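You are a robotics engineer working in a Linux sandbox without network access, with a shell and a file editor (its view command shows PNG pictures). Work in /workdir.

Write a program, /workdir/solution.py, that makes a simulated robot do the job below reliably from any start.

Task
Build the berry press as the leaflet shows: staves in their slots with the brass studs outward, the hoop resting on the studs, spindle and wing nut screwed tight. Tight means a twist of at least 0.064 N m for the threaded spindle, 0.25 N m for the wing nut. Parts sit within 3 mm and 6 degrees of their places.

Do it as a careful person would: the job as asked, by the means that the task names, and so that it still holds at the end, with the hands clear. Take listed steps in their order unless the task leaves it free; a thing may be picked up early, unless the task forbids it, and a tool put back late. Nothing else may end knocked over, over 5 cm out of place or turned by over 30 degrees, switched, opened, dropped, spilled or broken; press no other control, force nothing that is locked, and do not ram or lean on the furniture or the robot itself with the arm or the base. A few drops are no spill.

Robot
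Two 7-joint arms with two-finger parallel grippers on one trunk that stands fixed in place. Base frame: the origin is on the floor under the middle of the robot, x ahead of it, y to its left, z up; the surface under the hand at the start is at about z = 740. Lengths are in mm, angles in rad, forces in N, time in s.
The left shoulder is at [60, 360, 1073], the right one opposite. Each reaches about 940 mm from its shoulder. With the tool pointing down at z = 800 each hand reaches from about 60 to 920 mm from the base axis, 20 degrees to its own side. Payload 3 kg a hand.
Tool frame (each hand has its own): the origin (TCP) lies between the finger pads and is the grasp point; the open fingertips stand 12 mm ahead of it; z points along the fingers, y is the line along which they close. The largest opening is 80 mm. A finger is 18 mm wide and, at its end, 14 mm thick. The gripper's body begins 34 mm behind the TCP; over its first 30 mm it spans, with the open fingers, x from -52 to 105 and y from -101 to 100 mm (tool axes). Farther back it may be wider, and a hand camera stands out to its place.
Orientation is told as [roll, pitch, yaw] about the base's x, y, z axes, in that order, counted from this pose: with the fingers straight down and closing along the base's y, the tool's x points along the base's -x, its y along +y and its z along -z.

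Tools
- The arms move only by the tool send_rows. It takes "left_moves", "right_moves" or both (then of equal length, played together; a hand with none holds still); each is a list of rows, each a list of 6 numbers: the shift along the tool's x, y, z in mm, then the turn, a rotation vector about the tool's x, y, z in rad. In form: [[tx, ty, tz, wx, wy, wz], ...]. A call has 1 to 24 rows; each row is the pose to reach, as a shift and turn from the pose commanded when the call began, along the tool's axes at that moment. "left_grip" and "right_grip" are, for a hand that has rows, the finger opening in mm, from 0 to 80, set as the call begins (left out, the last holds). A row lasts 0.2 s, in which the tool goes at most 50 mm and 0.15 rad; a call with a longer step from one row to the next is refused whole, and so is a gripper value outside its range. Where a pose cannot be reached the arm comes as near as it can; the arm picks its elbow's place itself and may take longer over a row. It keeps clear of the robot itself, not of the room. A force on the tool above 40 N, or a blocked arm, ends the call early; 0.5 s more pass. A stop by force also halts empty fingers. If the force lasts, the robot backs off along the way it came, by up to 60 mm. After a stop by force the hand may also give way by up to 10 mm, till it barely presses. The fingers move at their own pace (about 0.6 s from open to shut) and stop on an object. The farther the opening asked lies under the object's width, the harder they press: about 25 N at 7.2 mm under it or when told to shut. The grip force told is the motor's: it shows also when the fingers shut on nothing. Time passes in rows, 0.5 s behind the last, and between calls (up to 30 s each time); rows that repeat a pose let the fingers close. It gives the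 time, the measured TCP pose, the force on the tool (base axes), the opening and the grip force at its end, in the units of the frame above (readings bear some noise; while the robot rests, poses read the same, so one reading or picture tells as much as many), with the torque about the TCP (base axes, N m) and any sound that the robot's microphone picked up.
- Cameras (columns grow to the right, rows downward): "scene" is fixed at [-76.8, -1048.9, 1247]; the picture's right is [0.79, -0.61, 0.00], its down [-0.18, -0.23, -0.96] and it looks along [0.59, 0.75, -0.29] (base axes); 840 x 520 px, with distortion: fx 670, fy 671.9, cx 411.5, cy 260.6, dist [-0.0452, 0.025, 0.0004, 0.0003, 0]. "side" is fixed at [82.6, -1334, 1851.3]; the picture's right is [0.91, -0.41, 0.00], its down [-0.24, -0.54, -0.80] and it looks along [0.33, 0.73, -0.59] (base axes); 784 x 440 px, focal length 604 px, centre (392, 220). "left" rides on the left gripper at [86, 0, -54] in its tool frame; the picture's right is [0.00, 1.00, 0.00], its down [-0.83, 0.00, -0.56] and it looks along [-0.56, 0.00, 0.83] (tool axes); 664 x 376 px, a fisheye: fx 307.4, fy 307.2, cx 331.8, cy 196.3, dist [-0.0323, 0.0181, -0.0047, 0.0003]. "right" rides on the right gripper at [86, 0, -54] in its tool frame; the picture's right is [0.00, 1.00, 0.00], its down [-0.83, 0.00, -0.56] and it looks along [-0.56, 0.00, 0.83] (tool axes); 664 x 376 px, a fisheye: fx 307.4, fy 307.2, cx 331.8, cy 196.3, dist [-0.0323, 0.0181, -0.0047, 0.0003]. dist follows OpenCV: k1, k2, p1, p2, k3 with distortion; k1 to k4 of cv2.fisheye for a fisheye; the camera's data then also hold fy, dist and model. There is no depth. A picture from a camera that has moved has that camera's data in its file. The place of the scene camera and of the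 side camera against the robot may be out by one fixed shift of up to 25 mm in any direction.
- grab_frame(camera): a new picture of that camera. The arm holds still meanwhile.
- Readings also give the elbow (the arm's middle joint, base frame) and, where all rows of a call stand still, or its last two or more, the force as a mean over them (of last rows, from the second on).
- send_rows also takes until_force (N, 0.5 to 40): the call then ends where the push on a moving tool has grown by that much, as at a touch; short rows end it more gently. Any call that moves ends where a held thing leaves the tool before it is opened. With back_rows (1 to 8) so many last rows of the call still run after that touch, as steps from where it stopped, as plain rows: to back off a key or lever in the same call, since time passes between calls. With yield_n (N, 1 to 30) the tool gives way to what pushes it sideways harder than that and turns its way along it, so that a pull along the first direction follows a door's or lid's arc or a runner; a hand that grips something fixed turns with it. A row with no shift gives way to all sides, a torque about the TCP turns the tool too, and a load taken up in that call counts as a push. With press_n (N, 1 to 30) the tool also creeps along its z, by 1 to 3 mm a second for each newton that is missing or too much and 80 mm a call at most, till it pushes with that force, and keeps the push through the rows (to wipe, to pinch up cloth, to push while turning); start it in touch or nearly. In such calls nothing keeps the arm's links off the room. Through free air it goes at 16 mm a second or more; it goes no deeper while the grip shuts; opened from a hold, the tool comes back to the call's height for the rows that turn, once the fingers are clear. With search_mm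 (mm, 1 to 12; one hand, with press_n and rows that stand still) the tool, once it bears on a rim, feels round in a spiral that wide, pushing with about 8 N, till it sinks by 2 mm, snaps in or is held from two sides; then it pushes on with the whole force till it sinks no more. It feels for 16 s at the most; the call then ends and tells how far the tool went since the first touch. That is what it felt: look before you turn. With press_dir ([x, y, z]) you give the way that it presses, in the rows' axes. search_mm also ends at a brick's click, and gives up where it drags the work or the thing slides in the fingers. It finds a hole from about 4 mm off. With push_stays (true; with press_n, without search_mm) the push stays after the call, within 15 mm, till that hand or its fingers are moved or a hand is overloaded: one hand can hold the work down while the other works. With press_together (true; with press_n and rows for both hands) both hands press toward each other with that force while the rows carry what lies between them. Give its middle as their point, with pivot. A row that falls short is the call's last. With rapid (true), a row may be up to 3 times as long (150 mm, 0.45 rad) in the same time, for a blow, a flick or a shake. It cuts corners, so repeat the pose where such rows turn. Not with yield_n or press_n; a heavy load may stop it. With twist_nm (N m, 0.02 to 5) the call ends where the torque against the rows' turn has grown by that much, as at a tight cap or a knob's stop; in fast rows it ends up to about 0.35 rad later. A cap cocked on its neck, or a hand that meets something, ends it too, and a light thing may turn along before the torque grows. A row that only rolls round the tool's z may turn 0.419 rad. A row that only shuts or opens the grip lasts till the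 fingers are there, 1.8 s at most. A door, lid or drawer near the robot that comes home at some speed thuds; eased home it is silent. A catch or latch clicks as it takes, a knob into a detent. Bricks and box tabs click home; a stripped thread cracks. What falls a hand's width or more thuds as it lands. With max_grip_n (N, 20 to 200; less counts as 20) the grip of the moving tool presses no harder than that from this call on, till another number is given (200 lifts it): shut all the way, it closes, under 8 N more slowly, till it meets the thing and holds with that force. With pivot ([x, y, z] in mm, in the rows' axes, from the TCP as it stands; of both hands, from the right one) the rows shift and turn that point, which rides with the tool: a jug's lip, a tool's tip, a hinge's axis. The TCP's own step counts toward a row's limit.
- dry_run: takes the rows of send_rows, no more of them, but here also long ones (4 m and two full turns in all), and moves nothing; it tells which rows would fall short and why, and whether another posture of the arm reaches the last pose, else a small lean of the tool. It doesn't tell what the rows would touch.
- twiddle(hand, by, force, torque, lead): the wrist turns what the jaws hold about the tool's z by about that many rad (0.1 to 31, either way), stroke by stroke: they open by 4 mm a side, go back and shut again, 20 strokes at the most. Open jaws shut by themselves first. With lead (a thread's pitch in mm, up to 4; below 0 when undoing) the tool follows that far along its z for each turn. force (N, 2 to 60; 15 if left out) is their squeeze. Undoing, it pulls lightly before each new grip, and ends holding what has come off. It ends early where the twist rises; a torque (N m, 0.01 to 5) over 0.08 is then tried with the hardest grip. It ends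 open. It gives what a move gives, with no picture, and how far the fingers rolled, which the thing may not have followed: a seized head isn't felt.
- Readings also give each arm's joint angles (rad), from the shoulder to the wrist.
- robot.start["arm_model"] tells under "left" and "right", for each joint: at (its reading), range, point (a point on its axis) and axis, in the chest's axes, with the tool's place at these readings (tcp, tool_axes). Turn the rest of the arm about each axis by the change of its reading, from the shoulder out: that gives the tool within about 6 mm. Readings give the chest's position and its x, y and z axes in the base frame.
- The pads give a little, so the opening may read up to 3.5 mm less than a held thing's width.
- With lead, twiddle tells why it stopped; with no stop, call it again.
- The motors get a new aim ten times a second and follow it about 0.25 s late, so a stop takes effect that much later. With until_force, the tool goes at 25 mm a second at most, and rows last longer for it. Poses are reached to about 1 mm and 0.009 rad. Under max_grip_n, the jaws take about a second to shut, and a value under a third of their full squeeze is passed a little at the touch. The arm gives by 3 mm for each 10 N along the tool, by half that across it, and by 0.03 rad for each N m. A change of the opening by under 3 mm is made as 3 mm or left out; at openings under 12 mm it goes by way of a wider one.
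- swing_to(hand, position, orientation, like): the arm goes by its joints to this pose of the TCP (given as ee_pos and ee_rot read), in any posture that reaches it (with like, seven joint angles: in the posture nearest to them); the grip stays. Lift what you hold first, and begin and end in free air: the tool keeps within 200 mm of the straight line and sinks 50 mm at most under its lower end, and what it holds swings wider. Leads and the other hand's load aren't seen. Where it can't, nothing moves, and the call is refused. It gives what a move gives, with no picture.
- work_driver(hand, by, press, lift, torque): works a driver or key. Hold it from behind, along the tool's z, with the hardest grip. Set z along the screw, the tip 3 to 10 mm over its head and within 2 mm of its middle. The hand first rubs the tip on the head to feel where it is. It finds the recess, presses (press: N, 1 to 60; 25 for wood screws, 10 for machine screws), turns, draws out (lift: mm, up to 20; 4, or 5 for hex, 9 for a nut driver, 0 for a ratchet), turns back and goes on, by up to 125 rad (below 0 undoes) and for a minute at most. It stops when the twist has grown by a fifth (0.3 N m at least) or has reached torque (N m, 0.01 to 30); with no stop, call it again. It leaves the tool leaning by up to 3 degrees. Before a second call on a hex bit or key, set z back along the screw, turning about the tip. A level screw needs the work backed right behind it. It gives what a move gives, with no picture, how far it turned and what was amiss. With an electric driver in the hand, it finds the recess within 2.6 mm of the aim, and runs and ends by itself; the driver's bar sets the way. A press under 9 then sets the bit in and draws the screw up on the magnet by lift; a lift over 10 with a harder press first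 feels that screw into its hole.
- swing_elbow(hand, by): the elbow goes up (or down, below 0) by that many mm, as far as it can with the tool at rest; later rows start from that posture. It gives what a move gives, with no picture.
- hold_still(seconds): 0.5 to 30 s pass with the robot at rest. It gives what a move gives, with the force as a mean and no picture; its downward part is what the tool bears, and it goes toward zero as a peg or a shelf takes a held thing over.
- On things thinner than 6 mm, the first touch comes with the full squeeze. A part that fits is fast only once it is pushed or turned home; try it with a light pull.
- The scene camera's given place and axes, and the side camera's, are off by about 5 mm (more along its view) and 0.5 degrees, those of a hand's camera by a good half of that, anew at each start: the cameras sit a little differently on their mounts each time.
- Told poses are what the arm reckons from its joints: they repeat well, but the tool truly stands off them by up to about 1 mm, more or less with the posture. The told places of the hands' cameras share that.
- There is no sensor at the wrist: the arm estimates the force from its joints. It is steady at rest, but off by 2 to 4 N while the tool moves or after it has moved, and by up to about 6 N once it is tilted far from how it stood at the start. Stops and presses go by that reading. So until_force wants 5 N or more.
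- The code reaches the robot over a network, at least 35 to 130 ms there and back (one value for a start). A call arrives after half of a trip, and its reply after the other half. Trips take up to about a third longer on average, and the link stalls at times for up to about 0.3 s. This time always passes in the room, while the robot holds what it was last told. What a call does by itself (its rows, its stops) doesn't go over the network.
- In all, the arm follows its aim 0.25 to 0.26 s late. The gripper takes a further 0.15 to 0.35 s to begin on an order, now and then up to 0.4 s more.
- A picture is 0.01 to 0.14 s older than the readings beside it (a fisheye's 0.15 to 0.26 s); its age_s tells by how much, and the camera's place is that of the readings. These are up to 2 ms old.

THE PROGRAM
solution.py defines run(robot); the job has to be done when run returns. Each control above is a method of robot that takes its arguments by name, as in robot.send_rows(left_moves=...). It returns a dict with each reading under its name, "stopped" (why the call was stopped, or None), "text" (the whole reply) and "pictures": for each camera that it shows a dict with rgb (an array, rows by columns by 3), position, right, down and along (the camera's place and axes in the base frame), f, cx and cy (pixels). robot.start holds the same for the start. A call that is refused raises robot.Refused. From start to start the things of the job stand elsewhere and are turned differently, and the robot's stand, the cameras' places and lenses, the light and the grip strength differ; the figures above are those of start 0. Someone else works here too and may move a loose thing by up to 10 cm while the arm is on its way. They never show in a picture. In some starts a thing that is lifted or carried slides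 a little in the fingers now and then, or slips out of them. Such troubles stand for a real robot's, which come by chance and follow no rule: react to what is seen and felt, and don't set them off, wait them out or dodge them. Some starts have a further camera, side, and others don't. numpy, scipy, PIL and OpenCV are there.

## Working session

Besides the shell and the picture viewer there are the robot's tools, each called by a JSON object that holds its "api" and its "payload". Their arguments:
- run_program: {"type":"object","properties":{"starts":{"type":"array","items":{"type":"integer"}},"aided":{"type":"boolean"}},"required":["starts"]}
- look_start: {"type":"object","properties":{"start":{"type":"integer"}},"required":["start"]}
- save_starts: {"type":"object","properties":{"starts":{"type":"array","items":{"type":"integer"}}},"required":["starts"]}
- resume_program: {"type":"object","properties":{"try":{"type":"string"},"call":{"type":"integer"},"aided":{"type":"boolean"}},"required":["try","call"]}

Start 0 reads:
t: 0.0
left_ee_pos: [551.3, 221.3, 1008.9]
left_ee_rot: [0.0, 0.001, 0.0]
left_force: [0.0, 0.0, 0.0]
left_torque: [0.0, 0.0, 0.0]
left_width: 80.0
left_finger_force: 0.1
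left_joint angles: [0.18, -0.035, 0.094, 2.281, 0.003, 0.895, 0.271]
left_elbow: [128.0, 340.1, 1392.0]
right_ee_pos: [612.0, -293.0, 1046.1]
right_ee_rot: [0.0, 0.0, -0.002]
right_force: [0.0, 0.0, 0.0]
right_torque: [0.0, 0.0, 0.0]
right_width: 80.0
right_finger_force: 0.0
right_joint angles: [0.089, 0.049, 0.033, 2.073, -0.002, 1.019, 0.126]
right_elbow: [156.8, -348.9, 1385.1]
chest position: [0.1, 0.1, 1073.0]
chest axes: [[1.0, 0.0, 0.0], [0.0, 1.0, 0.0], [0.0, 0.0, 1.0]]
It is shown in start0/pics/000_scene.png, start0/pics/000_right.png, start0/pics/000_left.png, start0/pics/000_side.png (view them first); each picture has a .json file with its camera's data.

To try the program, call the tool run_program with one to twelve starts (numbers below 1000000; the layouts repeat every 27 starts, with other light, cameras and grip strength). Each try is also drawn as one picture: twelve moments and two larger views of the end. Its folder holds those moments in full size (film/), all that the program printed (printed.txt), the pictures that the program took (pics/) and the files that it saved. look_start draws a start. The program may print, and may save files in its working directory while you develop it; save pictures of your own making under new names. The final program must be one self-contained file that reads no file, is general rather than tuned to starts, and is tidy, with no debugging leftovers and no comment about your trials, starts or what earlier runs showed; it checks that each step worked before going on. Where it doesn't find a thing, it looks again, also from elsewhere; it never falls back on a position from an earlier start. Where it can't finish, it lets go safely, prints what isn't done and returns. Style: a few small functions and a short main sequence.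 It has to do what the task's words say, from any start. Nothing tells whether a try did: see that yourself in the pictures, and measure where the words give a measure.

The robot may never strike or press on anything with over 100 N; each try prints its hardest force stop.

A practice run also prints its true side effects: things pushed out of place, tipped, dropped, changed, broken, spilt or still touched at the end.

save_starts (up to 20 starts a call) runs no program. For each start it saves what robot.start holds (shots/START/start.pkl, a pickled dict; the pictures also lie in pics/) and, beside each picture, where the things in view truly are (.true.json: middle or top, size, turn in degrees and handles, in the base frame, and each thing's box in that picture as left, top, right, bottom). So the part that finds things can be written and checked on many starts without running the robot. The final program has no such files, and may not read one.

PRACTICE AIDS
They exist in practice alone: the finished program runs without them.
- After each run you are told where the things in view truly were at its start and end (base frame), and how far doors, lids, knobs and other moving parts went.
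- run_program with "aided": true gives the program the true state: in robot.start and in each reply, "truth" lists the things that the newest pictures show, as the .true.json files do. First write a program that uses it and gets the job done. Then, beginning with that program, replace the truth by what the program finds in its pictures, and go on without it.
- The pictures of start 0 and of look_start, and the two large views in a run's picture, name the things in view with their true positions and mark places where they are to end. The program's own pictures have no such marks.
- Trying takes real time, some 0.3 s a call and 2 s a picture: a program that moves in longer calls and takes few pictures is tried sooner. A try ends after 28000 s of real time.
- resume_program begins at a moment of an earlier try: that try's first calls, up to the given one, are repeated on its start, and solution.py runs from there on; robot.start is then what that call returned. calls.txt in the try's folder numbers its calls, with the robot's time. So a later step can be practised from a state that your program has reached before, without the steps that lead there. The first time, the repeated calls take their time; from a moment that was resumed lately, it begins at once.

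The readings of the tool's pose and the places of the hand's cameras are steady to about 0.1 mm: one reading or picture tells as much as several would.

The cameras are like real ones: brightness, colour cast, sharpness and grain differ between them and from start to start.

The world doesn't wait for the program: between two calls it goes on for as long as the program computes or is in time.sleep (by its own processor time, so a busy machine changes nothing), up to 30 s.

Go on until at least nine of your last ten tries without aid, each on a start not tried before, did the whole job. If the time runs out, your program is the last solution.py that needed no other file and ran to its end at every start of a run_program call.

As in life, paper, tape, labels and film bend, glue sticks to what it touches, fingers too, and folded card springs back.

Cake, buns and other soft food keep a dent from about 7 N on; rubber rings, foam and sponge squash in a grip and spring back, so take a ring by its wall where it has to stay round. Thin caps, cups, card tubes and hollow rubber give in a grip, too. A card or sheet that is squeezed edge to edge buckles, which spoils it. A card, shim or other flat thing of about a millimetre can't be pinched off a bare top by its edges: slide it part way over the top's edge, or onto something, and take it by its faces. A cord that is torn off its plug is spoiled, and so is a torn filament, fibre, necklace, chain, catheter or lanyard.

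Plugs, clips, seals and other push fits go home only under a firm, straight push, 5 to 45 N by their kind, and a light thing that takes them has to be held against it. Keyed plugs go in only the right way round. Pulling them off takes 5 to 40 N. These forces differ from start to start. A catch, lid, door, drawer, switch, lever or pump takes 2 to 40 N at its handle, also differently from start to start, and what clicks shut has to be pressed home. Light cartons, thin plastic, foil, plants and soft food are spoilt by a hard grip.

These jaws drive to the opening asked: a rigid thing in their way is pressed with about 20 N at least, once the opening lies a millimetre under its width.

```bash
cd /workdir; ls -laR . | head -50; for f in start0/pics/*.json; do echo $f; cat $f; echo; done; nproc; free -g; python3 -V
```

```text
.:
total 16
drwxr-xr-x  4 agent agent 4096 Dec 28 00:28 .
drwxr-xr-x 22 root  root  4096 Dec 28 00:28 ..
drwxr-xr-x  2 agent agent 4096 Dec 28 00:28 pics
drwxr-xr-x  3 agent agent 4096 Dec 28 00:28 start0

./pics:
total 8
drwxr-xr-x 2 agent agent 4096 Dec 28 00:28 .
drwxr-xr-x 4 agent agent 4096 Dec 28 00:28 ..

./start0:
total 12
drwxr-xr-x 3 agent agent 4096 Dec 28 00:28 .
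drwxr-xr-x 4 agent agent 4096 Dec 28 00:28 ..
drwxr-xr-x 2 agent agent 4096 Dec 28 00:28 pics

./start0/pics:
total 2004
drwxr-xr-x 2 agent agent   4096 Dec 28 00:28 .
drwxr-xr-x 3 agent agent   4096 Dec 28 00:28 ..
-rw-r--r-- 1 agent agent    272 Jan  1  1970 000_left.json
-rw-r--r-- 1 agent agent 351940 Jan  1  1970 000_left.png
-rw-r--r-- 1 agent agent    271 Jan  1  1970 000_right.json
-rw-r--r-- 1 agent agent 383195 Jan  1  1970 000_right.png
-rw-r--r-- 1 agent agent    274 Jan  1  1970 000_scene.json
-rw-r--r-- 1 agent agent 715131 Jan  1  1970 000_scene.png
-rw-r--r-- 1 agent agent    195 Jan  1  1970 000_side.json
-rw-r--r-- 1 agent agent 571167 Jan  1  1970 000_side.png
start0/pics/000_left.json
{"position": [465.8, 221.4, 1063.7], "right": [0.0015, 1.0, -0.0008], "down": [0.8267, -0.0008, 0.5628], "along": [0.5628, -0.0014, -0.8267], "f": 307.4, "cx": 331.8, "cy": 196.3, "fy": 307.2, "dist": [-0.0323, 0.0181, -0.0047, 0.0003], "model": "fisheye", "age_s": 0.176}
start0/pics/000_right.json
{"position": [524.9, -292.1, 1100.5], "right": [0.0031, 1.0, -0.0011], "down": [0.827, -0.0019, 0.5623], "along": [0.5623, -0.0027, -0.827], "f": 307.4, "cx": 331.8, "cy": 196.3, "fy": 307.2, "dist": [-0.0323, 0.0181, -0.0047, 0.0003], "model": "fisheye", "age_s": 0.201}
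start0/pics/000_scene.json
{"position": [-76.8, -1048.9, 1247.0], "right": [0.7892, -0.6142, 0.0], "down": [-0.181, -0.2326, -0.9556], "along": [0.5869, 0.7541, -0.2948], "f": 670.0, "cx": 411.5, "cy": 260.6, "fy": 671.9, "dist": [-0.0452, 0.025, 0.0004, 0.0003, 0], "model": "radial", "age_s": 0.086}
start0/pics/000_side.json
{"position": [82.6, -1334.0, 1851.3], "right": [0.9113, -0.4118, 0.0], "down": [-0.245, -0.5421, -0.8038], "along": [0.331, 0.7325, -0.5948], "f": 604.4, "cx": 392.0, "cy": 220.0, "age_s": 0.112}
2
               total        used        free      shared  buff/cache   available
Mem:               3           0           3           0           0           3
Swap:              0           0           0
Python 3.13.15
```

View /workdir/start0/pics/000_scene.png

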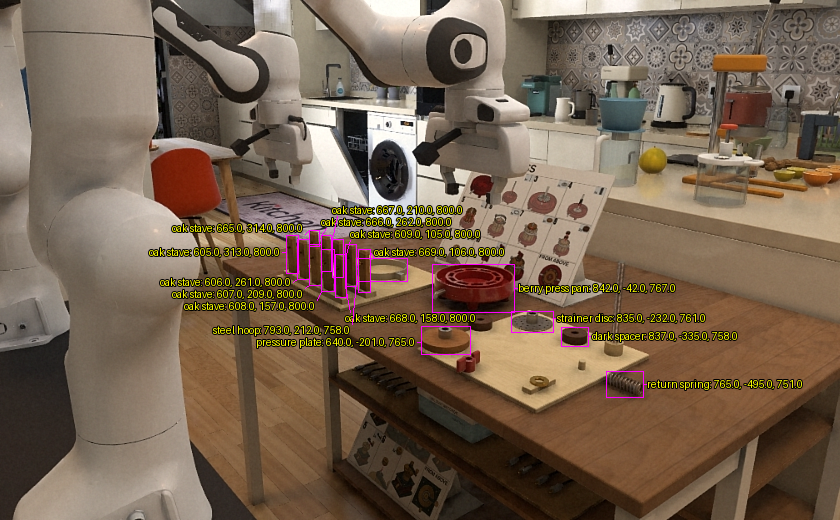

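View /workdir/start0/pics/000_right.png

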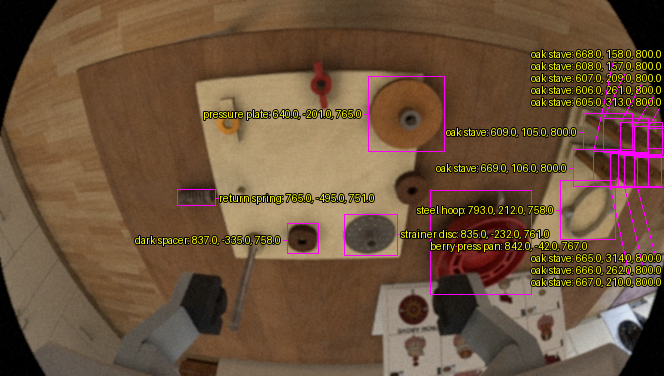

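View /workdir/start0/pics/000_left.png

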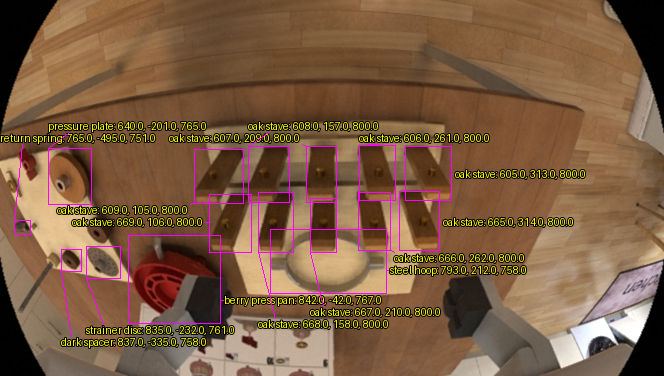

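View /workdir/start0/pics/000_side.png

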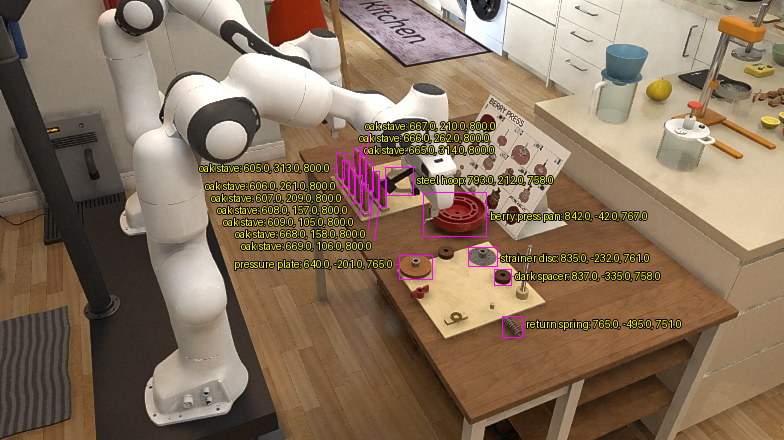

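{"api": "save_starts", "payload": {"starts": [0,1,2,3,4,5,6,7,8,9,10,11,12,13,14,15,16,17,18,19]}}

```text
shots/0: start.pkl, pics/000_scene.true.json, pics/000_right.true.json, pics/000_left.true.json, pics/000_side.true.json
shots/1: start.pkl, pics/000_scene.true.json, pics/000_right.true.json, pics/000_left.true.json, pics/000_side.true.json
shots/2: start.pkl, pics/000_scene.true.json, pics/000_right.true.json, pics/000_left.true.json, pics/000_side.true.json
shots/3: start.pkl, pics/000_scene.true.json, pics/000_right.true.json, pics/000_left.true.json, pics/000_side.true.json
shots/4: start.pkl, pics/000_scene.true.json, pics/000_right.true.json, pics/000_left.true.json, pics/000_side.true.json
shots/5: start.pkl, pics/000_scene.true.json, pics/000_right.true.json, pics/000_left.true.json, pics/000_side.true.json
shots/6: start.pkl, pics/000_scene.true.json, pics/000_right.true.json, pics/000_left.true.json, pics/000_side.true.json
shots/7: start.pkl, pics/000_scene.true.json, pics/000_right.true.json, pics/000_left.true.json, pics/000_side.true.json
shots/8: start.pkl, pics/000_scene.true.json, pics/000_right.true.json, pics/000_left.true.json, pics/000_side.true.json
shots/9: start.pkl, pics/000_scene.true.json, pics/000_right.true.json, pics/000_left.true.json, pics/000_side.true.json
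shots/10: start.pkl, pics/000_scene.true.json, pics/000_right.true.json, pics/000_left.true.json, pics/000_side.true.json
shots/11: start.pkl, pics/000_scene.true.json, pics/000_right.true.json, pics/000_left.true.json, pics/000_side.true.json
shots/12: start.pkl, pics/000_scene.true.json, pics/000_right.true.json, pics/000_left.true.json, pics/000_side.true.json
shots/13: start.pkl, pics/000_scene.true.json, pics/000_right.true.json, pics/000_left.true.json, pics/000_side.true.json
shots/14: start.pkl, pics/000_scene.true.json, pics/000_right.true.json, pics/000_left.true.json, pics/000_side.true.json
shots/15: start.pkl, pics/000_scene.true.json, pics/000_right.true.json, pics/000_left.true.json, pics/000_side.true.json
shots/16: start.pkl, pics/000_scene.true.json, pics/000_right.true.json, pics/000_left.true.json, pics/000_side.true.json
shots/17: start.pkl, pics/000_scene.true.json, pics/000_right.true.json, pics/000_left.true.json, pics/000_side.true.json
shots/18: start.pkl, pics/000_scene.true.json, pics/000_right.true.json, pics/000_left.true.json, pics/000_side.true.json
shots/19: start.pkl, pics/000_scene.true.json, pics/000_right.true.json, pics/000_left.true.json, pics/000_side.true.json
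```

{"api": "look_start", "payload": {"start": 1}}

```text
t: 0.0
left_ee_pos: [602.2, 292.2, 1016.5]
left_ee_rot: [0.0, 0.0, 0.0]
left_force: [0.0, 0.0, 0.0]
left_torque: [0.0, 0.0, 0.0]
left_width: 80.0
left_finger_force: 0.0
left_joint angles: [0.086, 0.056, 0.038, 2.149, -0.003, 0.937, 0.126]
left_elbow: [158.9, 347.9, 1383.9]
right_ee_pos: [633.6, -172.3, 1018.1]
right_ee_rot: [0.0, -0.002, 0.0]
right_force: [0.0, 0.0, 0.0]
right_torque: [0.0, 0.0, 0.0]
right_width: 80.0
right_finger_force: 0.1
right_joint angles: [0.248, 0.215, 0.072, 1.93, -0.017, 0.997, 0.328]
right_elbow: [202.0, -317.8, 1364.0]
chest position: [-0.2, 0.1, 1073.0]
chest axes: [[1.0, 0.0, 0.0], [0.0, 1.0, 0.0], [0.0, 0.0, 1.0]]
pictures: runs/002_start1/pics/000_scene.png, runs/002_start1/pics/000_right.png, runs/002_start1/pics/000_left.png, runs/002_start1/pics/000_side.png
```

```bash
cd /workdir; ls shots/0 shots/0/pics; cat shots/0/pics/000_scene.true.json; echo; cat shots/0/pics/000_right.true.json; echo; python3 -c "
import pickle
s=pickle.load(open('shots/0/start.pkl','rb'))
for k,v in s.items():
    if k=='pictures':
        for c,p in v.items(): print(c,{a:(b if a!='rgb' else b.shape) for a,b in p.items()})
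    else: print(k,repr(v))
"
```

```text
shots/0:
pics
start.pkl

shots/0/pics:
000_left.json
000_left.png
000_left.true.json
000_right.json
000_right.png
000_right.true.json
000_scene.json
000_scene.png
000_scene.true.json
000_side.json
000_side.png
000_side.true.json
{"time_s": 0.0, "things": [{"name": "berry press pan", "centre": [842.0, -42.0, 767.0], "size": [172.0, 203.0, 54.0], "yaw": -90.0, "tilt": 0, "foot_top_z": [740.0, 794.0], "box": [432, 264, 514, 312]}, {"name": "oak stave", "centre": [605.0, 313.0, 800.0], "size": [25.0, 18.0, 100.0], "yaw": -89.0, "tilt": 0, "foot_top_z": [750.0, 850.0], "box": [286, 235, 298, 273]}, {"name": "oak stave", "centre": [606.0, 261.0, 800.0], "size": [25.0, 18.0, 100.0], "yaw": -89.0, "tilt": 0, "foot_top_z": [750.0, 850.0], "box": [297, 239, 309, 279]}, {"name": "oak stave", "centre": [607.0, 209.0, 800.0], "size": [25.0, 18.0, 100.0], "yaw": -89.0, "tilt": 0, "foot_top_z": [750.0, 850.0], "box": [309, 244, 321, 285]}, {"name": "oak stave", "centre": [608.0, 157.0, 800.0], "size": [25.0, 18.0, 100.0], "yaw": -89.0, "tilt": 0, "foot_top_z": [750.0, 850.0], "box": [321, 249, 334, 291]}, {"name": "oak stave", "centre": [609.0, 105.0, 800.0], "size": [25.0, 18.0, 100.0], "yaw": -89.0, "tilt": 0, "foot_top_z": [750.0, 850.0], "box": [335, 254, 346, 297]}, {"name": "oak stave", "centre": [665.0, 314.0, 800.0], "size": [25.0, 18.0, 100.0], "yaw": -89.0, "tilt": 0, "foot_top_z": [750.0, 850.0], "box": [309, 230, 319, 246]}, {"name": "oak stave", "centre": [666.0, 262.0, 800.0], "size": [25.0, 18.0, 100.0], "yaw": -89.0, "tilt": 0, "foot_top_z": [750.0, 850.0], "box": [321, 235, 331, 271]}, {"name": "oak stave", "centre": [667.0, 210.0, 800.0], "size": [25.0, 18.0, 100.0], "yaw": -89.0, "tilt": 0, "foot_top_z": [750.0, 850.0], "box":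 [332, 239, 343, 277]}, {"name": "oak stave", "centre": [668.0, 158.0, 800.0], "size": [25.0, 18.0, 100.0], "yaw": -89.0, "tilt": 0, "foot_top_z": [750.0, 850.0], "box": [345, 244, 356, 286]}, {"name": "oak stave", "centre": [669.0, 106.0, 800.0], "size": [25.0, 18.0, 100.0], "yaw": -89.0, "tilt": 0, "foot_top_z": [750.0, 850.0], "box": [358, 249, 370, 292]}, {"name": "steel hoop", "centre": [793.0, 212.0, 758.0], "size": [166.0, 124.0, 16.0], "yaw": -89.0, "tilt": 0, "foot_top_z": [750.0, 766.0], "box": [356, 258, 407, 281]}, {"name": "strainer disc", "centre": [835.0, -232.0, 761.0], "size": [81.0, 81.0, 22.0], "yaw": -89.0, "tilt": 0, "foot_top_z": [750.0, 772.0], "box": [511, 311, 553, 332]}, {"name": "return spring", "centre": [765.0, -495.0, 751.0], "size": [23.0, 23.0, 56.0], "yaw": 4.0, "tilt": 90, "foot_top_z": [736.0, 765.0], "box": [606, 371, 643, 397]}, {"name": "pressure plate", "centre": [640.0, -201.0, 765.0], "size": [89.0, 89.0, 30.0], "yaw": -32.0, "tilt": 0, "foot_top_z": [750.0, 780.0], "box": [421, 326, 470, 354]}, {"name": "dark spacer", "centre": [837.0, -335.0, 758.0], "size": [46.0, 46.0, 16.0], "yaw": -89.0, "tilt": 0, "foot_top_z": [750.0, 766.0], "box": [561, 327, 588, 346]}]}
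{"time_s": 0.0, "things": [{"name": "berry press pan", "centre": [842.0, -42.0, 767.0], "size": [172.0, 203.0, 54.0], "yaw": -90.0, "tilt": 0, "foot_top_z": [740.0, 794.0], "box": [430, 190, 531, 294]}, {"name": "oak stave", "centre": [605.0, 313.0, 800.0], "size": [25.0, 18.0, 100.0], "yaw": -89.0, "tilt": 0, "foot_top_z": [750.0, 850.0], "box": [647, 128, 671, 148]}, {"name": "oak stave", "centre": [606.0, 261.0, 800.0], "size": [25.0, 18.0, 100.0], "yaw": -89.0, "tilt": 0, "foot_top_z": [750.0, 850.0], "box": [634, 126, 672, 156]}, {"name": "oak stave", "centre": [607.0, 209.0, 800.0], "size": [25.0, 18.0, 100.0], "yaw": -89.0, "tilt": 0, "foot_top_z": [750.0, 850.0], "box": [620, 122, 662, 154]}, {"name": "oak stave", "centre": [608.0, 157.0, 800.0], "size": [25.0, 18.0, 100.0], "yaw": -89.0, "tilt": 0, "foot_top_z": [750.0, 850.0], "box": [603, 118, 648, 152]}, {"name": "oak stave", "centre": [609.0, 105.0, 800.0], "size": [25.0, 18.0, 100.0], "yaw": -89.0, "tilt": 0, "foot_top_z": [750.0, 850.0], "box": [583, 113, 632, 149]}, {"name": "oak stave", "centre": [665.0, 314.0, 800.0], "size": [25.0, 18.0, 100.0], "yaw": -89.0, "tilt": 0, "foot_top_z": [750.0, 850.0], "box": [637, 157, 671, 187]}, {"name": "oak stave", "centre": [666.0, 262.0, 800.0], "size": [25.0, 18.0, 100.0], "yaw": -89.0, "tilt": 0, "foot_top_z": [750.0, 850.0], "box": [624, 155, 661, 186]}, {"name": "oak stave", "centre": [667.0, 210.0, 800.0], "size": [25.0, 18.0, 100.0], "yaw": -89.0, "tilt": 0, "foot_top_z": [750.0, 850.0], "box": [610, 153, 648, 187]}, {"name": "oak stave", "centre": [668.0, 158.0, 800.0], "size": [25.0, 18.0, 100.0], "yaw": -89.0, "tilt": 0, "foot_top_z": [750.0, 850.0], "box": [593, 151, 634, 186]}, {"name": "oak stave", "centre": [669.0, 106.0, 800.0], "size": [25.0, 18.0, 100.0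], "yaw": -89.0, "tilt": 0, "foot_top_z": [750.0, 850.0], "box": [573, 149, 618, 186]}, {"name": "steel hoop", "centre": [793.0, 212.0, 758.0], "size": [166.0, 124.0, 16.0], "yaw": -89.0, "tilt": 0, "foot_top_z": [750.0, 766.0], "box": [560, 180, 615, 239]}, {"name": "strainer disc", "centre": [835.0, -232.0, 761.0], "size": [81.0, 81.0, 22.0], "yaw": -89.0, "tilt": 0, "foot_top_z": [750.0, 772.0], "box": [344, 214, 397, 255]}, {"name": "return spring", "centre": [765.0, -495.0, 751.0], "size": [23.0, 23.0, 56.0], "yaw": 4.0, "tilt": 90, "foot_top_z": [736.0, 765.0], "box": [177, 189, 215, 205]}, {"name": "pressure plate", "centre": [640.0, -201.0, 765.0], "size": [89.0, 89.0, 30.0], "yaw": -32.0, "tilt": 0, "foot_top_z": [750.0, 780.0], "box": [368, 76, 444, 151]}, {"name": "dark spacer", "centre": [837.0, -335.0, 758.0], "size": [46.0, 46.0, 16.0], "yaw": -89.0, "tilt": 0, "foot_top_z": [750.0, 766.0], "box": [287, 223, 318, 253]}]}
stopped None
text 't: 0.0\nleft_ee_pos: [551.3, 221.3, 1008.9]\nleft_ee_rot: [0.0, 0.001, 0.0]\nleft_force: [0.0, 0.0, 0.0]\nleft_torque: [0.0, 0.0, 0.0]\nleft_width: 80.0\nleft_finger_force: 0.1\nleft_joint angles: [0.18, -0.035, 0.094, 2.281, 0.003, 0.895, 0.271]\nleft_elbow: [128.0, 340.1, 1392.0]\nright_ee_pos: [612.0, -293.0, 1046.1]\nright_ee_rot: [0.0, 0.0, -0.002]\nright_force: [0.0, 0.0, 0.0]\nright_torque: [0.0, 0.0, 0.0]\nright_width: 80.0\nright_finger_force: 0.0\nright_joint angles: [0.089, 0.049, 0.033, 2.073, -0.002, 1.019, 0.126]\nright_elbow: [156.8, -348.9, 1385.1]\nchest position: [0.1, 0.1, 1073.0]\nchest axes: [[1.0, 0.0, 0.0], [0.0, 1.0, 0.0], [0.0, 0.0, 1.0]]'
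t 0.0
left_ee_pos [551.3, 221.3, 1008.9]
left_ee_rot [0.0, 0.001, 0.0]
left_force [0.0, 0.0, 0.0]
left_torque [0.0, 0.0, 0.0]
left_width 80.0
left_finger_force 0.1
left_joint angles [0.18, -0.035, 0.094, 2.281, 0.003, 0.895, 0.271]
left_elbow [128.0, 340.1, 1392.0]
right_ee_pos [612.0, -293.0, 1046.1]
right_ee_rot [0.0, 0.0, -0.002]
right_force [0.0, 0.0, 0.0]
right_torque [0.0, 0.0, 0.0]
right_width 80.0
right_finger_force 0.0
right_joint angles [0.089, 0.049, 0.033, 2.073, -0.002, 1.019, 0.126]
right_elbow [156.8, -348.9, 1385.1]
chest position [0.1, 0.1, 1073.0]
chest axes [[1.0, 0.0, 0.0], [0.0, 1.0, 0.0], [0.0, 0.0, 1.0]]
scene {'position': array([  -76.8, -1048.9,  1247. ]), 'right': array([ 0.7892, -0.6142,  0.    ]), 'down': array([-0.181 , -0.2326, -0.9556]), 'along': array([ 0.5869,  0.7541, -0.2948]), 'f': 670.0, 'cx': 411.5, 'cy': 260.6, 'fy': 671.9, 'dist': array([-0.0452,  0.025 ,  0.0004,  0.0003,  0.    ]), 'model': 'radial', 'age_s': 0.086, 'rgb': (520, 840, 3)}
right {'position': array([ 524.9, -292.1, 1100.5]), 'right': array([ 0.0031,  1.    , -0.0011]), 'down': array([ 0.827 , -0.0019,  0.5623]), 'along': array([ 0.5623, -0.0027, -0.827 ]), 'f': 307.4, 'cx': 331.8, 'cy': 196.3, 'fy': 307.2, 'dist': array([-0.0323,  0.0181, -0.0047,  0.0003]), 'model': 'fisheye', 'age_s': 0.201, 'rgb': (376, 664, 3)}
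left {'position': array([ 465.8,  221.4, 1063.7]), 'right': array([ 1.5e-03,  1.0e+00, -8.0e-04]), 'down': array([ 8.267e-01, -8.000e-04,  5.628e-01]), 'along': array([ 0.5628, -0.0014, -0.8267]), 'f': 307.4, 'cx': 331.8, 'cy': 196.3, 'fy': 307.2, 'dist': array([-0.0323,  0.0181, -0.0047,  0.0003]), 'model': 'fisheye', 'age_s': 0.176, 'rgb': (376, 664, 3)}
side {'position': array([   82.6, -1334. ,  1851.3]), 'right': array([ 0.9113, -0.4118,  0.    ]), 'down': array([-0.245 , -0.5421, -0.8038]), 'along': array([ 0.331 ,  0.7325, -0.5948]), 'f': 604.4, 'cx': 392.0, 'cy': 220.0, 'age_s': 0.112, 'rgb': (440, 784, 3)}
arm_model {'left': {'at': [0.17959, -0.03508, 0.09512, 2.28132, 0.00401, 0.89553, 0.27122], 'range': [[-2.86234, 2.86234], [-1.72788, 1.72788], [-2.86234, 2.86234], [0.10472, 3.03687], [-2.86234, 2.86234], [-0.57596, 3.12414], [-3.64774, 2.07694]], 'point': [[60.0, 360.0, 0.0], [60.0, 360.0, 0.0], [49.1, 362.0, 315.8], [128.4, 339.6, 318.7], [466.7, 244.9, 143.0], [466.7, 244.9, 143.0], [551.4, 221.3, 36.0]], 'axis': [[0.0, 0.0, -1.0], [0.1787, 0.9839, 0.0], [0.0346, -0.0063, -0.9994], [0.2713, 0.9625, 0.0033], [-0.7517, 0.2097, 0.6252], [0.2688, 0.9632, 0.0002], [0.0001, -0.0002, 1.0]], 'slides': [False, False, False, False, False, False, False], 'tcp': [551.4, 221.3, -64.0], 'tool_axes': [[-1.0, 0.0009, 0.0001], [0.0009, 1.0, 0.0002], [-0.0001, 0.0002, -1.0]]}, 'right': {'at': [0.08831, 0.04957, 0.03299, 2.07363, -0.00227, 1.0191, 0.12479], 'range': [[-2.86234, 2.86234], [-1.72788, 1.72788], [-2.86234, 2.86234], [0.10472, 3.03687], [-2.86234, 2.86234], [-0.57596, 3.12414], [-3.64774, 2.07694]], 'point': [[60.0, -360.0, 0.0], [60.0, -360.0, 0.0], [75.6, -358.6, 315.6], [157.4, -348.6, 311.5], [524.8, -303.6, 180.3], [524.8, -303.6, 180.3], [612.1, -292.9, 73.2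]], 'axis': [[0.0, 0.0, 1.0], [-0.0882, 0.9961, 0.0], [0.0493, 0.0044, 0.9988], [-0.121, 0.9927, 0.0016], [0.845, 0.1039, -0.5246], [-0.1221, 0.9925, -0.0002], [-0.0006, -0.0003, -1.0]], 'slides': [False, False, False, False, False, False, False], 'tcp': [612.0, -293.0, -26.8], 'tool_axes': [[-1.0, 0.0024, 0.0006], [0.0024, 1.0, -0.0003], [-0.0006, -0.0003, -1.0]]}}
```

View /workdir/runs/002_start1/pics/000_scene.png

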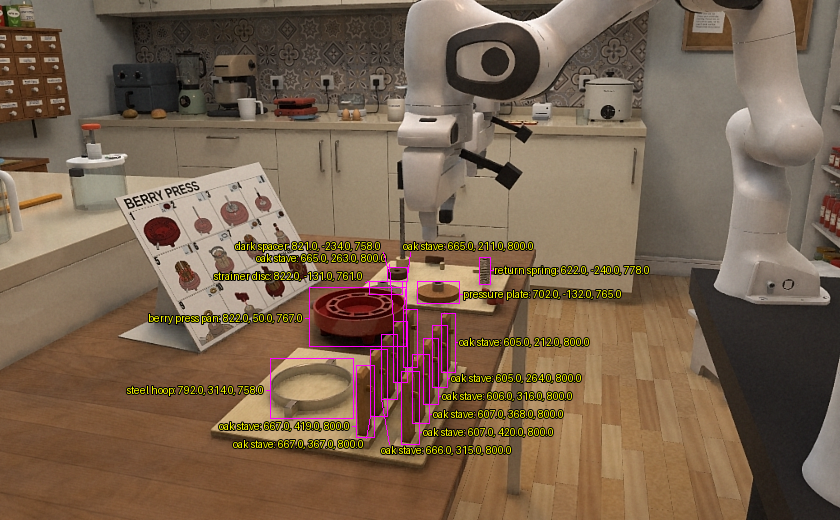

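{"api": "save_starts", "payload": {"starts": [20,21,22,23,24,25,26,27,28,29,30,31,32,33,34,35,36,37,38,39]}}

```text
shots/20: start.pkl, pics/000_scene.true.json, pics/000_right.true.json, pics/000_left.true.json, pics/000_side.true.json
shots/21: start.pkl, pics/000_scene.true.json, pics/000_right.true.json, pics/000_left.true.json, pics/000_side.true.json
shots/22: start.pkl, pics/000_scene.true.json, pics/000_right.true.json, pics/000_left.true.json, pics/000_side.true.json
shots/23: start.pkl, pics/000_scene.true.json, pics/000_right.true.json, pics/000_left.true.json, pics/000_side.true.json
shots/24: start.pkl, pics/000_scene.true.json, pics/000_right.true.json, pics/000_left.true.json, pics/000_side.true.json
shots/25: start.pkl, pics/000_scene.true.json, pics/000_right.true.json, pics/000_left.true.json, pics/000_side.true.json
shots/26: start.pkl, pics/000_scene.true.json, pics/000_right.true.json, pics/000_left.true.json, pics/000_side.true.json
shots/27: start.pkl, pics/000_scene.true.json, pics/000_right.true.json, pics/000_left.true.json, pics/000_side.true.json
shots/28: start.pkl, pics/000_scene.true.json, pics/000_right.true.json, pics/000_left.true.json, pics/000_side.true.json
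shots/29: start.pkl, pics/000_scene.true.json, pics/000_right.true.json, pics/000_left.true.json, pics/000_side.true.json
shots/30: start.pkl, pics/000_scene.true.json, pics/000_right.true.json, pics/000_left.true.json, pics/000_side.true.json
shots/31: start.pkl, pics/000_scene.true.json, pics/000_right.true.json, pics/000_left.true.json, pics/000_side.true.json
shots/32: start.pkl, pics/000_scene.true.json, pics/000_right.true.json, pics/000_left.true.json, pics/000_side.true.json
shots/33: start.pkl, pics/000_scene.true.json, pics/000_right.true.json, pics/000_left.true.json, pics/000_side.true.json
shots/34: start.pkl, pics/000_scene.true.json, pics/000_right.true.json, pics/000_left.true.json, pics/000_side.true.json
shots/35: start.pkl, pics/000_scene.true.json, pics/000_right.true.json, pics/000_left.true.json, pics/000_side.true.json
shots/36: start.pkl, pics/000_scene.true.json, pics/000_right.true.json, pics/000_left.true.json, pics/000_side.true.json
shots/37: start.pkl, pics/000_scene.true.json, pics/000_right.true.json, pics/000_left.true.json, pics/000_side.true.json
shots/38: start.pkl, pics/000_scene.true.json, pics/000_right.true.json, pics/000_left.true.json, pics/000_side.true.json
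shots/39: start.pkl, pics/000_scene.true.json, pics/000_right.true.json, pics/000_left.true.json, pics/000_side.true.json
```

```bash
cd /workdir; cat > summ.py <<'E'
import json,glob,pickle,sys
for s in range(40):
    things={}
    try: st=pickle.load(open(f'shots/{s}/start.pkl','rb'))
    except: continue
    for f in glob.glob(f'shots/{s}/pics/*.true.json'):
        for t in json.load(open(f))['things']:
            things[(t['name'],tuple(t['centre']))]=t
    print('==',s,list(st['pictures']),st['left_ee_pos'],st['right_ee_pos'],st['chest position'], st['pictures']['scene']['position'])
    n=0
    for (nm,c),t in things.items():
        if nm=='oak stave':
            n+=1
            if n>1: continue
        print('  ',nm,c,t['size'],t['yaw'],t['tilt'],t['foot_top_z'])
    print('   staves',n)
E
python3 summ.py | head -150
```

```text
== 0 ['scene', 'right', 'left', 'side'] [551.3, 221.3, 1008.9] [612.0, -293.0, 1046.1] [0.1, 0.1, 1073.0] [  -76.8 -1048.9  1247. ]
   berry press pan (842.0, -42.0, 767.0) [172.0, 203.0, 54.0] -90.0 0 [740.0, 794.0]
   oak stave (605.0, 313.0, 800.0) [25.0, 18.0, 100.0] -89.0 0 [750.0, 850.0]
   steel hoop (793.0, 212.0, 758.0) [166.0, 124.0, 16.0] -89.0 0 [750.0, 766.0]
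   strainer disc (835.0, -232.0, 761.0) [81.0, 81.0, 22.0] -89.0 0 [750.0, 772.0]
   return spring (765.0, -495.0, 751.0) [23.0, 23.0, 56.0] 4.0 90 [736.0, 765.0]
   pressure plate (640.0, -201.0, 765.0) [89.0, 89.0, 30.0] -32.0 0 [750.0, 780.0]
   dark spacer (837.0, -335.0, 758.0) [46.0, 46.0, 16.0] -89.0 0 [750.0, 766.0]
   staves 10
== 1 ['scene', 'right', 'left', 'side'] [602.2, 292.2, 1016.5] [633.6, -172.3, 1018.1] [-0.2, 0.1, 1073.0] [ 395.2 1163.2 1229.8]
   berry press pan (822.0, 50.0, 767.0) [172.0, 203.0, 54.0] 77.0 0 [740.0, 794.0]
   oak stave (607.0, 420.0, 800.0) [25.0, 18.0, 100.0] -91.0 0 [750.0, 850.0]
   steel hoop (792.0, 314.0, 758.0) [166.0, 124.0, 16.0] -91.0 0 [750.0, 766.0]
   strainer disc (822.0, -131.0, 761.0) [81.0, 81.0, 22.0] -91.0 0 [750.0, 772.0]
   return spring (622.0, -240.0, 778.0) [23.0, 23.0, 56.0] -104.0 0 [750.0, 806.0]
   pressure plate (702.0, -132.0, 765.0) [89.0, 89.0, 30.0] -91.0 0 [750.0, 780.0]
   dark spacer (821.0, -234.0, 758.0) [46.0, 46.0, 16.0] -91.0 0 [750.0, 766.0]
   staves 10
== 2 ['scene', 'right', 'left', 'side'] [497.5, 233.7, 1005.9] [653.7, -229.0, 1010.1] [-0.1, -0.0, 1072.9] [ 147.1 -726.3 1081.8]
   berry press pan (844.0, 11.0, 767.0) [172.0, 203.0, 54.0] 91.0 0 [740.0, 794.0]
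   oak stave (613.0, 365.0, 800.0) [25.0, 18.0, 100.0] -89.0 0 [750.0, 850.0]
   steel hoop (801.0, 265.0, 758.0) [166.0, 124.0, 16.0] -89.0 0 [750.0, 766.0]
   strainer disc (834.0, -149.0, 761.0) [81.0, 81.0, 22.0] 4.0 0 [750.0, 772.0]
   return spring (737.0, -446.0, 751.0) [23.0, 23.0, 56.0] 180.0 90 [736.0, 765.0]
   pressure plate (727.0, -184.0, 765.0) [89.0, 89.0, 30.0] -89.0 0 [750.0, 780.0]
   dark spacer (798.0, -426.0, 753.0) [46.0, 46.0, 16.0] 124.0 14 [738.0, 768.0]
   staves 10
== 3 ['scene', 'right', 'left', 'side'] [454.0, 265.6, 1102.0] [607.9, -228.2, 1034.2] [-0.1, 0.1, 1072.9] [ 375.   763.3 1165.6]
   berry press pan (840.0, 7.0, 767.0) [172.0, 203.0, 54.0] -94.0 0 [740.0, 794.0]
   oak stave (638.0, 377.0, 800.0) [25.0, 18.0, 100.0] -91.0 0 [750.0, 850.0]
   steel hoop (822.0, 269.0, 758.0) [166.0, 124.0, 16.0] -91.0 0 [750.0, 766.0]
   strainer disc (846.0, -177.0, 761.0) [81.0, 81.0, 22.0] -91.0 0 [750.0, 772.0]
   return spring (757.0, -377.0, 778.0) [23.0, 23.0, 56.0] -160.0 0 [750.0, 806.0]
   pressure plate (726.0, -176.0, 765.0) [89.0, 89.0, 30.0] -91.0 0 [750.0, 780.0]
   dark spacer (844.0, -280.0, 758.0) [46.0, 46.0, 16.0] -91.0 0 [750.0, 766.0]
   staves 10
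== 4 ['scene', 'right', 'left', 'side'] [343.5, 669.4, 1007.1] [517.5, -224.0, 1098.1] [0.1, -0.1, 1072.9] [ 602.9 1166.4 1183.5]
   berry press pan (791.0, 60.0, 767.0) [172.0, 203.0, 54.0] -90.0 0 [740.0, 794.0]
   oak stave (650.0, 420.0, 800.0) [25.0, 18.0, 100.0] -91.0 0 [750.0, 850.0]
   steel hoop (834.0, 314.0, 758.0) [166.0, 124.0, 16.0] -91.0 0 [750.0, 766.0]
   strainer disc (850.0, -99.0, 761.0) [81.0, 81.0, 22.0] 13.0 0 [750.0, 772.0]
   return spring (657.0, -173.0, 778.0) [23.0, 23.0, 56.0] -95.0 0 [750.0, 806.0]
   pressure plate (744.0, -132.0, 765.0) [89.0, 89.0, 30.0] -91.0 0 [750.0, 780.0]
   dark spacer (862.0, -235.0, 758.0) [46.0, 46.0, 16.0] -91.0 0 [750.0, 766.0]
   staves 10
== 5 ['scene', 'right', 'left', 'side'] [409.3, 593.5, 1068.7] [558.4, -309.0, 1017.3] [-0.1, 0.1, 1072.9] [-199.4 -943.8 1487.3]
   berry press pan (812.0, -104.0, 767.0) [172.0, 203.0, 54.0] -99.0 0 [740.0, 794.0]
   oak stave (607.0, 262.0, 800.0) [25.0, 18.0, 100.0] -89.0 0 [750.0, 850.0]
   steel hoop (795.0, 163.0, 758.0) [166.0, 124.0, 16.0] -89.0 0 [750.0, 766.0]
   strainer disc (841.0, -281.0, 761.0) [81.0, 81.0, 22.0] -89.0 0 [750.0, 772.0]
   return spring (640.0, -260.0, 778.0) [23.0, 23.0, 56.0] -42.0 0 [750.0, 806.0]
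   pressure plate (721.0, -286.0, 765.0) [89.0, 89.0, 30.0] -89.0 0 [750.0, 780.0]
   dark spacer (843.0, -384.0, 758.0) [46.0, 46.0, 16.0] -89.0 0 [750.0, 766.0]
   staves 10
== 6 ['scene', 'right', 'left', 'side'] [533.4, 156.1, 1034.1] [577.7, -288.4, 1015.5] [-0.1, -0.0, 1073.1] [  99.9  978.1 1330.5]
   berry press pan (841.0, 0.0, 767.0) [172.0, 203.0, 54.0] -88.0 0 [740.0, 794.0]
   oak stave (639.0, 364.0, 800.0) [25.0, 18.0, 100.0] -92.0 0 [750.0, 850.0]
   steel hoop (822.0, 254.0, 758.0) [166.0, 124.0, 16.0] -92.0 0 [750.0, 766.0]
   strainer disc (844.0, -191.0, 761.0) [81.0, 81.0, 22.0] -92.0 0 [750.0, 772.0]
   return spring (559.0, -368.0, 751.0) [23.0, 23.0, 56.0] 86.0 90 [736.0, 765.0]
   pressure plate (724.0, -190.0, 765.0) [89.0, 89.0, 30.0] -92.0 0 [750.0, 780.0]
   dark spacer (841.0, -294.0, 758.0) [46.0, 46.0, 16.0] -92.0 0 [750.0, 766.0]
   staves 10
== 7 ['scene', 'right', 'left', 'side'] [561.9, 210.7, 1052.5] [514.2, -256.9, 1071.4] [0.1, -0.1, 1073.1] [ 364.3 -879.  1226.4]
   berry press pan (833.0, -36.0, 767.0) [172.0, 203.0, 54.0] -92.0 0 [740.0, 794.0]
   oak stave (629.0, 321.0, 800.0) [25.0, 18.0, 100.0] -90.0 0 [750.0, 850.0]
   steel hoop (815.0, 215.0, 758.0) [166.0, 124.0, 16.0] -90.0 0 [750.0, 766.0]
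   strainer disc (919.0, -242.0, 758.0) [81.0, 81.0, 22.0] 92.0 10 [740.0, 776.0]
   return spring (674.0, -492.0, 751.0) [23.0, 23.0, 56.0] -177.0 90 [736.0, 765.0]
   pressure plate (689.0, -202.0, 765.0) [89.0, 89.0, 30.0] 84.0 0 [750.0, 780.0]
   dark spacer (838.0, -474.0, 753.0) [46.0, 46.0, 16.0] -117.0 14 [738.0, 769.0]
   staves 10
== 8 ['scene', 'right', 'left', 'side'] [535.0, 99.7, 1027.5] [523.4, -415.4, 1100.7] [0.1, 0.1, 1073.1] [ 352.8 -879.  1186.4]
   berry press pan (809.0, -155.0, 767.0) [172.0, 203.0, 54.0] -88.0 0 [740.0, 794.0]
   oak stave (654.0, 227.0, 800.0) [25.0, 18.0, 100.0] -93.0 0 [750.0, 850.0]
   steel hoop (834.0, 113.0, 758.0) [166.0, 124.0, 16.0] -93.0 0 [750.0, 766.0]
   strainer disc (897.0, -312.0, 761.0) [81.0, 81.0, 22.0] 2.0 0 [750.0, 772.0]
   return spring (633.0, -403.0, 778.0) [23.0, 23.0, 56.0] -46.0 0 [750.0, 806.0]
   pressure plate (725.0, -329.0, 765.0) [89.0, 89.0, 30.0] -93.0 0 [750.0, 780.0]
   dark spacer (839.0, -436.0, 758.0) [46.0, 46.0, 16.0] -93.0 0 [750.0, 766.0]
   staves 10
== 9 ['scene', 'right', 'left', 'side'] [615.5, 210.2, 1068.6] [485.3, -185.7, 1085.3] [0.1, 0.0, 1072.9] [ 329.8 -807.7 1207.3]
   berry press pan (812.0, -47.0, 767.0) [172.0, 203.0, 54.0] -93.0 0 [740.0, 794.0]
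   oak stave (614.0, 314.0, 800.0) [25.0, 18.0, 100.0] -90.0 0 [750.0, 850.0]
   steel hoop (800.0, 211.0, 758.0) [166.0, 124.0, 16.0] -90.0 0 [750.0, 766.0]
   strainer disc (824.0, -210.0, 761.0) [81.0, 81.0, 22.0] 102.0 0 [750.0, 772.0]
   return spring (740.0, -459.0, 778.0) [23.0, 23.0, 56.0] -123.0 0 [750.0, 806.0]
   pressure plate (604.0, -214.0, 765.0) [89.0, 89.0, 30.0] 179.0 0 [750.0, 780.0]
   dark spacer (839.0, -337.0, 758.0) [46.0, 46.0, 16.0] -90.0 0 [750.0, 766.0]
   staves 10
== 10 ['scene', 'right', 'left', 'side'] [474.7, 229.2, 1083.7] [517.2, -268.8, 1106.4] [0.0, 0.1, 1072.9] [ 122.8  958.  1278.3]
   berry press pan (818.0, -47.0, 767.0) [172.0, 203.0, 54.0] -89.0 0 [740.0, 794.0]
   oak stave (664.0, 340.0, 800.0) [25.0, 18.0, 100.0] -93.0 0 [750.0, 850.0]
   steel hoop (844.0, 226.0, 758.0) [166.0, 124.0, 16.0] -93.0 0 [750.0, 766.0]
   strainer disc (855.0, -220.0, 761.0) [81.0, 81.0, 22.0] -93.0 0 [750.0, 772.0]
   return spring (635.0, -324.0, 778.0) [23.0, 23.0, 56.0] -108.0 0 [750.0, 806.0]
   pressure plate (735.0, -216.0, 765.0) [89.0, 89.0, 30.0] -93.0 0 [750.0, 780.0]
   dark spacer (849.0, -323.0, 758.0) [46.0, 46.0, 16.0] -93.0 0 [750.0, 766.0]
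   staves 10
== 11 ['scene', 'right', 'left', 'side'] [511.1, 161.7, 1011.3] [555.8, -344.0, 1026.5] [0.2, -0.1, 1073.0] [ 260.5  651.8 1146.8]
   berry press pan (832.0, -51.0, 767.0) [172.0, 203.0, 54.0] -100.0 0 [740.0, 794.0]
   oak stave (622.0, 316.0, 800.0) [25.0, 18.0, 100.0] -91.0 0 [750.0, 850.0]
   steel hoop (807.0, 209.0, 758.0) [166.0, 124.0, 16.0] -91.0 0 [750.0, 766.0]
   strainer disc (881.0, -219.0, 761.0) [81.0, 81.0, 22.0] -90.0 0 [750.0, 772.0]
   return spring (679.0, -500.0, 751.0) [23.0, 23.0, 56.0] 0.0 90 [736.0, 765.0]
   pressure plate (653.0, -195.0, 765.0) [89.0, 89.0, 30.0] -89.0 0 [750.0, 780.0]
   dark spacer (834.0, -340.0, 758.0) [46.0, 46.0, 16.0] -91.0 0 [750.0, 766.0]
   staves 10
== 12 ['scene', 'right', 'left', 'side'] [475.8, 230.9, 1075.2] [584.2, -214.0, 1105.1] [0.0, -0.0, 1073.0] [ 269.2 -708.6 1209.9]
   berry press pan (795.0, 39.0, 767.0) [172.0, 203.0, 54.0] -85.0 0 [740.0, 794.0]
   oak stave (614.0, 419.0, 800.0) [25.0, 18.0, 100.0] -90.0 0 [750.0, 850.0]
   steel hoop (800.0, 315.0, 758.0) [166.0, 124.0, 16.0] -90.0 0 [750.0, 766.0]
   strainer disc (835.0, -130.0, 761.0) [81.0, 81.0, 22.0] -90.0 0 [750.0, 772.0]
   return spring (750.0, -315.0, 778.0) [23.0, 23.0, 56.0] -90.0 0 [750.0, 806.0]
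   pressure plate (715.0, -132.0, 765.0) [89.0, 89.0, 30.0] -90.0 0 [750.0, 780.0]
   dark spacer (798.0, -376.0, 753.0) [46.0, 46.0, 16.0] 103.0 14 [739.0, 767.0]
   staves 10
== 13 ['scene', 'right', 'left', 'side'] [510.9, 324.1, 1071.4] [597.1, -174.9, 1098.1] [-0.1, -0.0, 1072.9] [ 382.7 -766.  1237. ]
   berry press pan (826.0, 32.0, 767.0) [172.0, 203.0, 54.0] -92.0 0 [740.0, 794.0]
   oak stave (614.0, 419.0, 800.0) [25.0, 18.0, 100.0] -90.0 0 [750.0, 850.0]
   steel hoop (800.0, 315.0, 758.0) [166.0, 124.0, 16.0] -90.0 0 [750.0, 766.0]
   strainer disc (835.0, -130.0, 761.0) [81.0, 81.0, 22.0] -90.0 0 [750.0, 772.0]
   return spring (606.0, -245.0, 778.0) [23.0, 23.0, 56.0] 105.0 0 [750.0, 806.0]
   pressure plate (715.0, -132.0, 765.0) [89.0, 89.0, 30.0] -90.0 0 [750.0, 780.0]
   dark spacer (790.0, -375.0, 753.0) [46.0, 46.0, 16.0] -125.0 14 [738.0, 769.0]
   staves 10
== 14 ['scene', 'right', 'left', 'side'] [595.1, 240.6, 1033.5] [587.0, -218.7, 1109.2] [0.0, -0.1, 1073.0] [ 254.6 -768.1 1190. ]
   berry press pan (806.0, -35.0, 767.0) [172.0, 203.0, 54.0] -89.0 0 [740.0, 794.0]
   oak stave (615.0, 312.0, 800.0) [25.0, 18.0, 100.0] -90.0 0 [750.0, 850.0]
   steel hoop (801.0, 208.0, 758.0) [166.0, 124.0, 16.0] -90.0 0 [750.0, 766.0]
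   strainer disc (832.0, -199.0, 761.0) [81.0, 81.0, 22.0] 176.0 0 [750.0, 772.0]
   return spring (776.0, -442.0, 778.0) [23.0, 23.0, 56.0] 121.0 0 [750.0, 806.0]
   pressure plate (715.0, -239.0, 765.0) [89.0, 89.0, 30.0] -90.0 0 [750.0, 780.0]
   dark spacer (835.0, -340.0, 758.0) [46.0, 46.0, 16.0] -90.0 0 [750.0, 766.0]
   staves 10
== 15 ['scene', 'right', 'left', 'side'] [636.8, 182.8, 1062.8] [494.1, -322.0, 1028.0] [0.0, 0.1, 1073.0] [  -38.  -1019.7  1280.5]
   berry press pan (817.0, -39.0, 767.0) [172.0, 203.0, 54.0] -93.0 0 [740.0, 794.0]
   oak stave (614.0, 319.0, 800.0) [25.0, 18.0, 100.0] -90.0 0 [750.0, 850.0]
   steel hoop (800.0, 215.0, 758.0) [166.0, 124.0, 16.0] -90.0 0 [750.0, 766.0]
   strainer disc (898.0, -204.0, 759.0) [81.0, 81.0, 22.0] 156.0 13 [737.0, 782.0]
   return spring (591.0, -365.0, 778.0) [23.0, 23.0, 56.0] 37.0 0 [750.0, 806.0]
   pressure plate (715.0, -232.0, 765.0) [89.0, 89.0, 30.0] -90.0 0 [750.0, 780.0]
   dark spacer (823.0, -474.0, 753.0) [46.0, 46.0, 16.0] -99.0 15 [739.0, 768.0]
   staves 10
== 16 ['scene', 'right', 'left', 'side'] [527.1, 200.8, 1108.5] [516.1, -221.5, 1005.9] [0.1, 0.0, 1073.1] [ 268.7  727.8 1143.8]
   berry press pan (798.0, -4.0, 767.0) [172.0, 203.0, 54.0] -97.0 0 [740.0, 794.0]
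   oak stave (614.0, 369.0, 800.0) [25.0, 18.0, 100.0] -90.0 0 [750.0, 850.0]
   steel hoop (800.0, 265.0, 758.0) [166.0, 124.0, 16.0] -90.0 0 [750.0, 766.0]
   strainer disc (835.0, -180.0, 761.0) [81.0, 81.0, 22.0] -90.0 0 [750.0, 772.0]
   return spring (938.0, -301.0, 751.0) [23.0, 23.0, 56.0] -90.0 90 [736.0, 765.0]Traceback (most recent call last):
  File "/workdir/summ.py", line 15, in <module>
    print('  ',nm,c,t['size'],t['yaw'],t['tilt'],t['foot_top_z'])
    ~~~~~^^^^^^^^^^^^^^^^^^^^^^^^^^^^^^^^^^^^^^^^^^^^^^^^^^^^^^^^
BrokenPipeError: [Errno 32] Broken pipe
```

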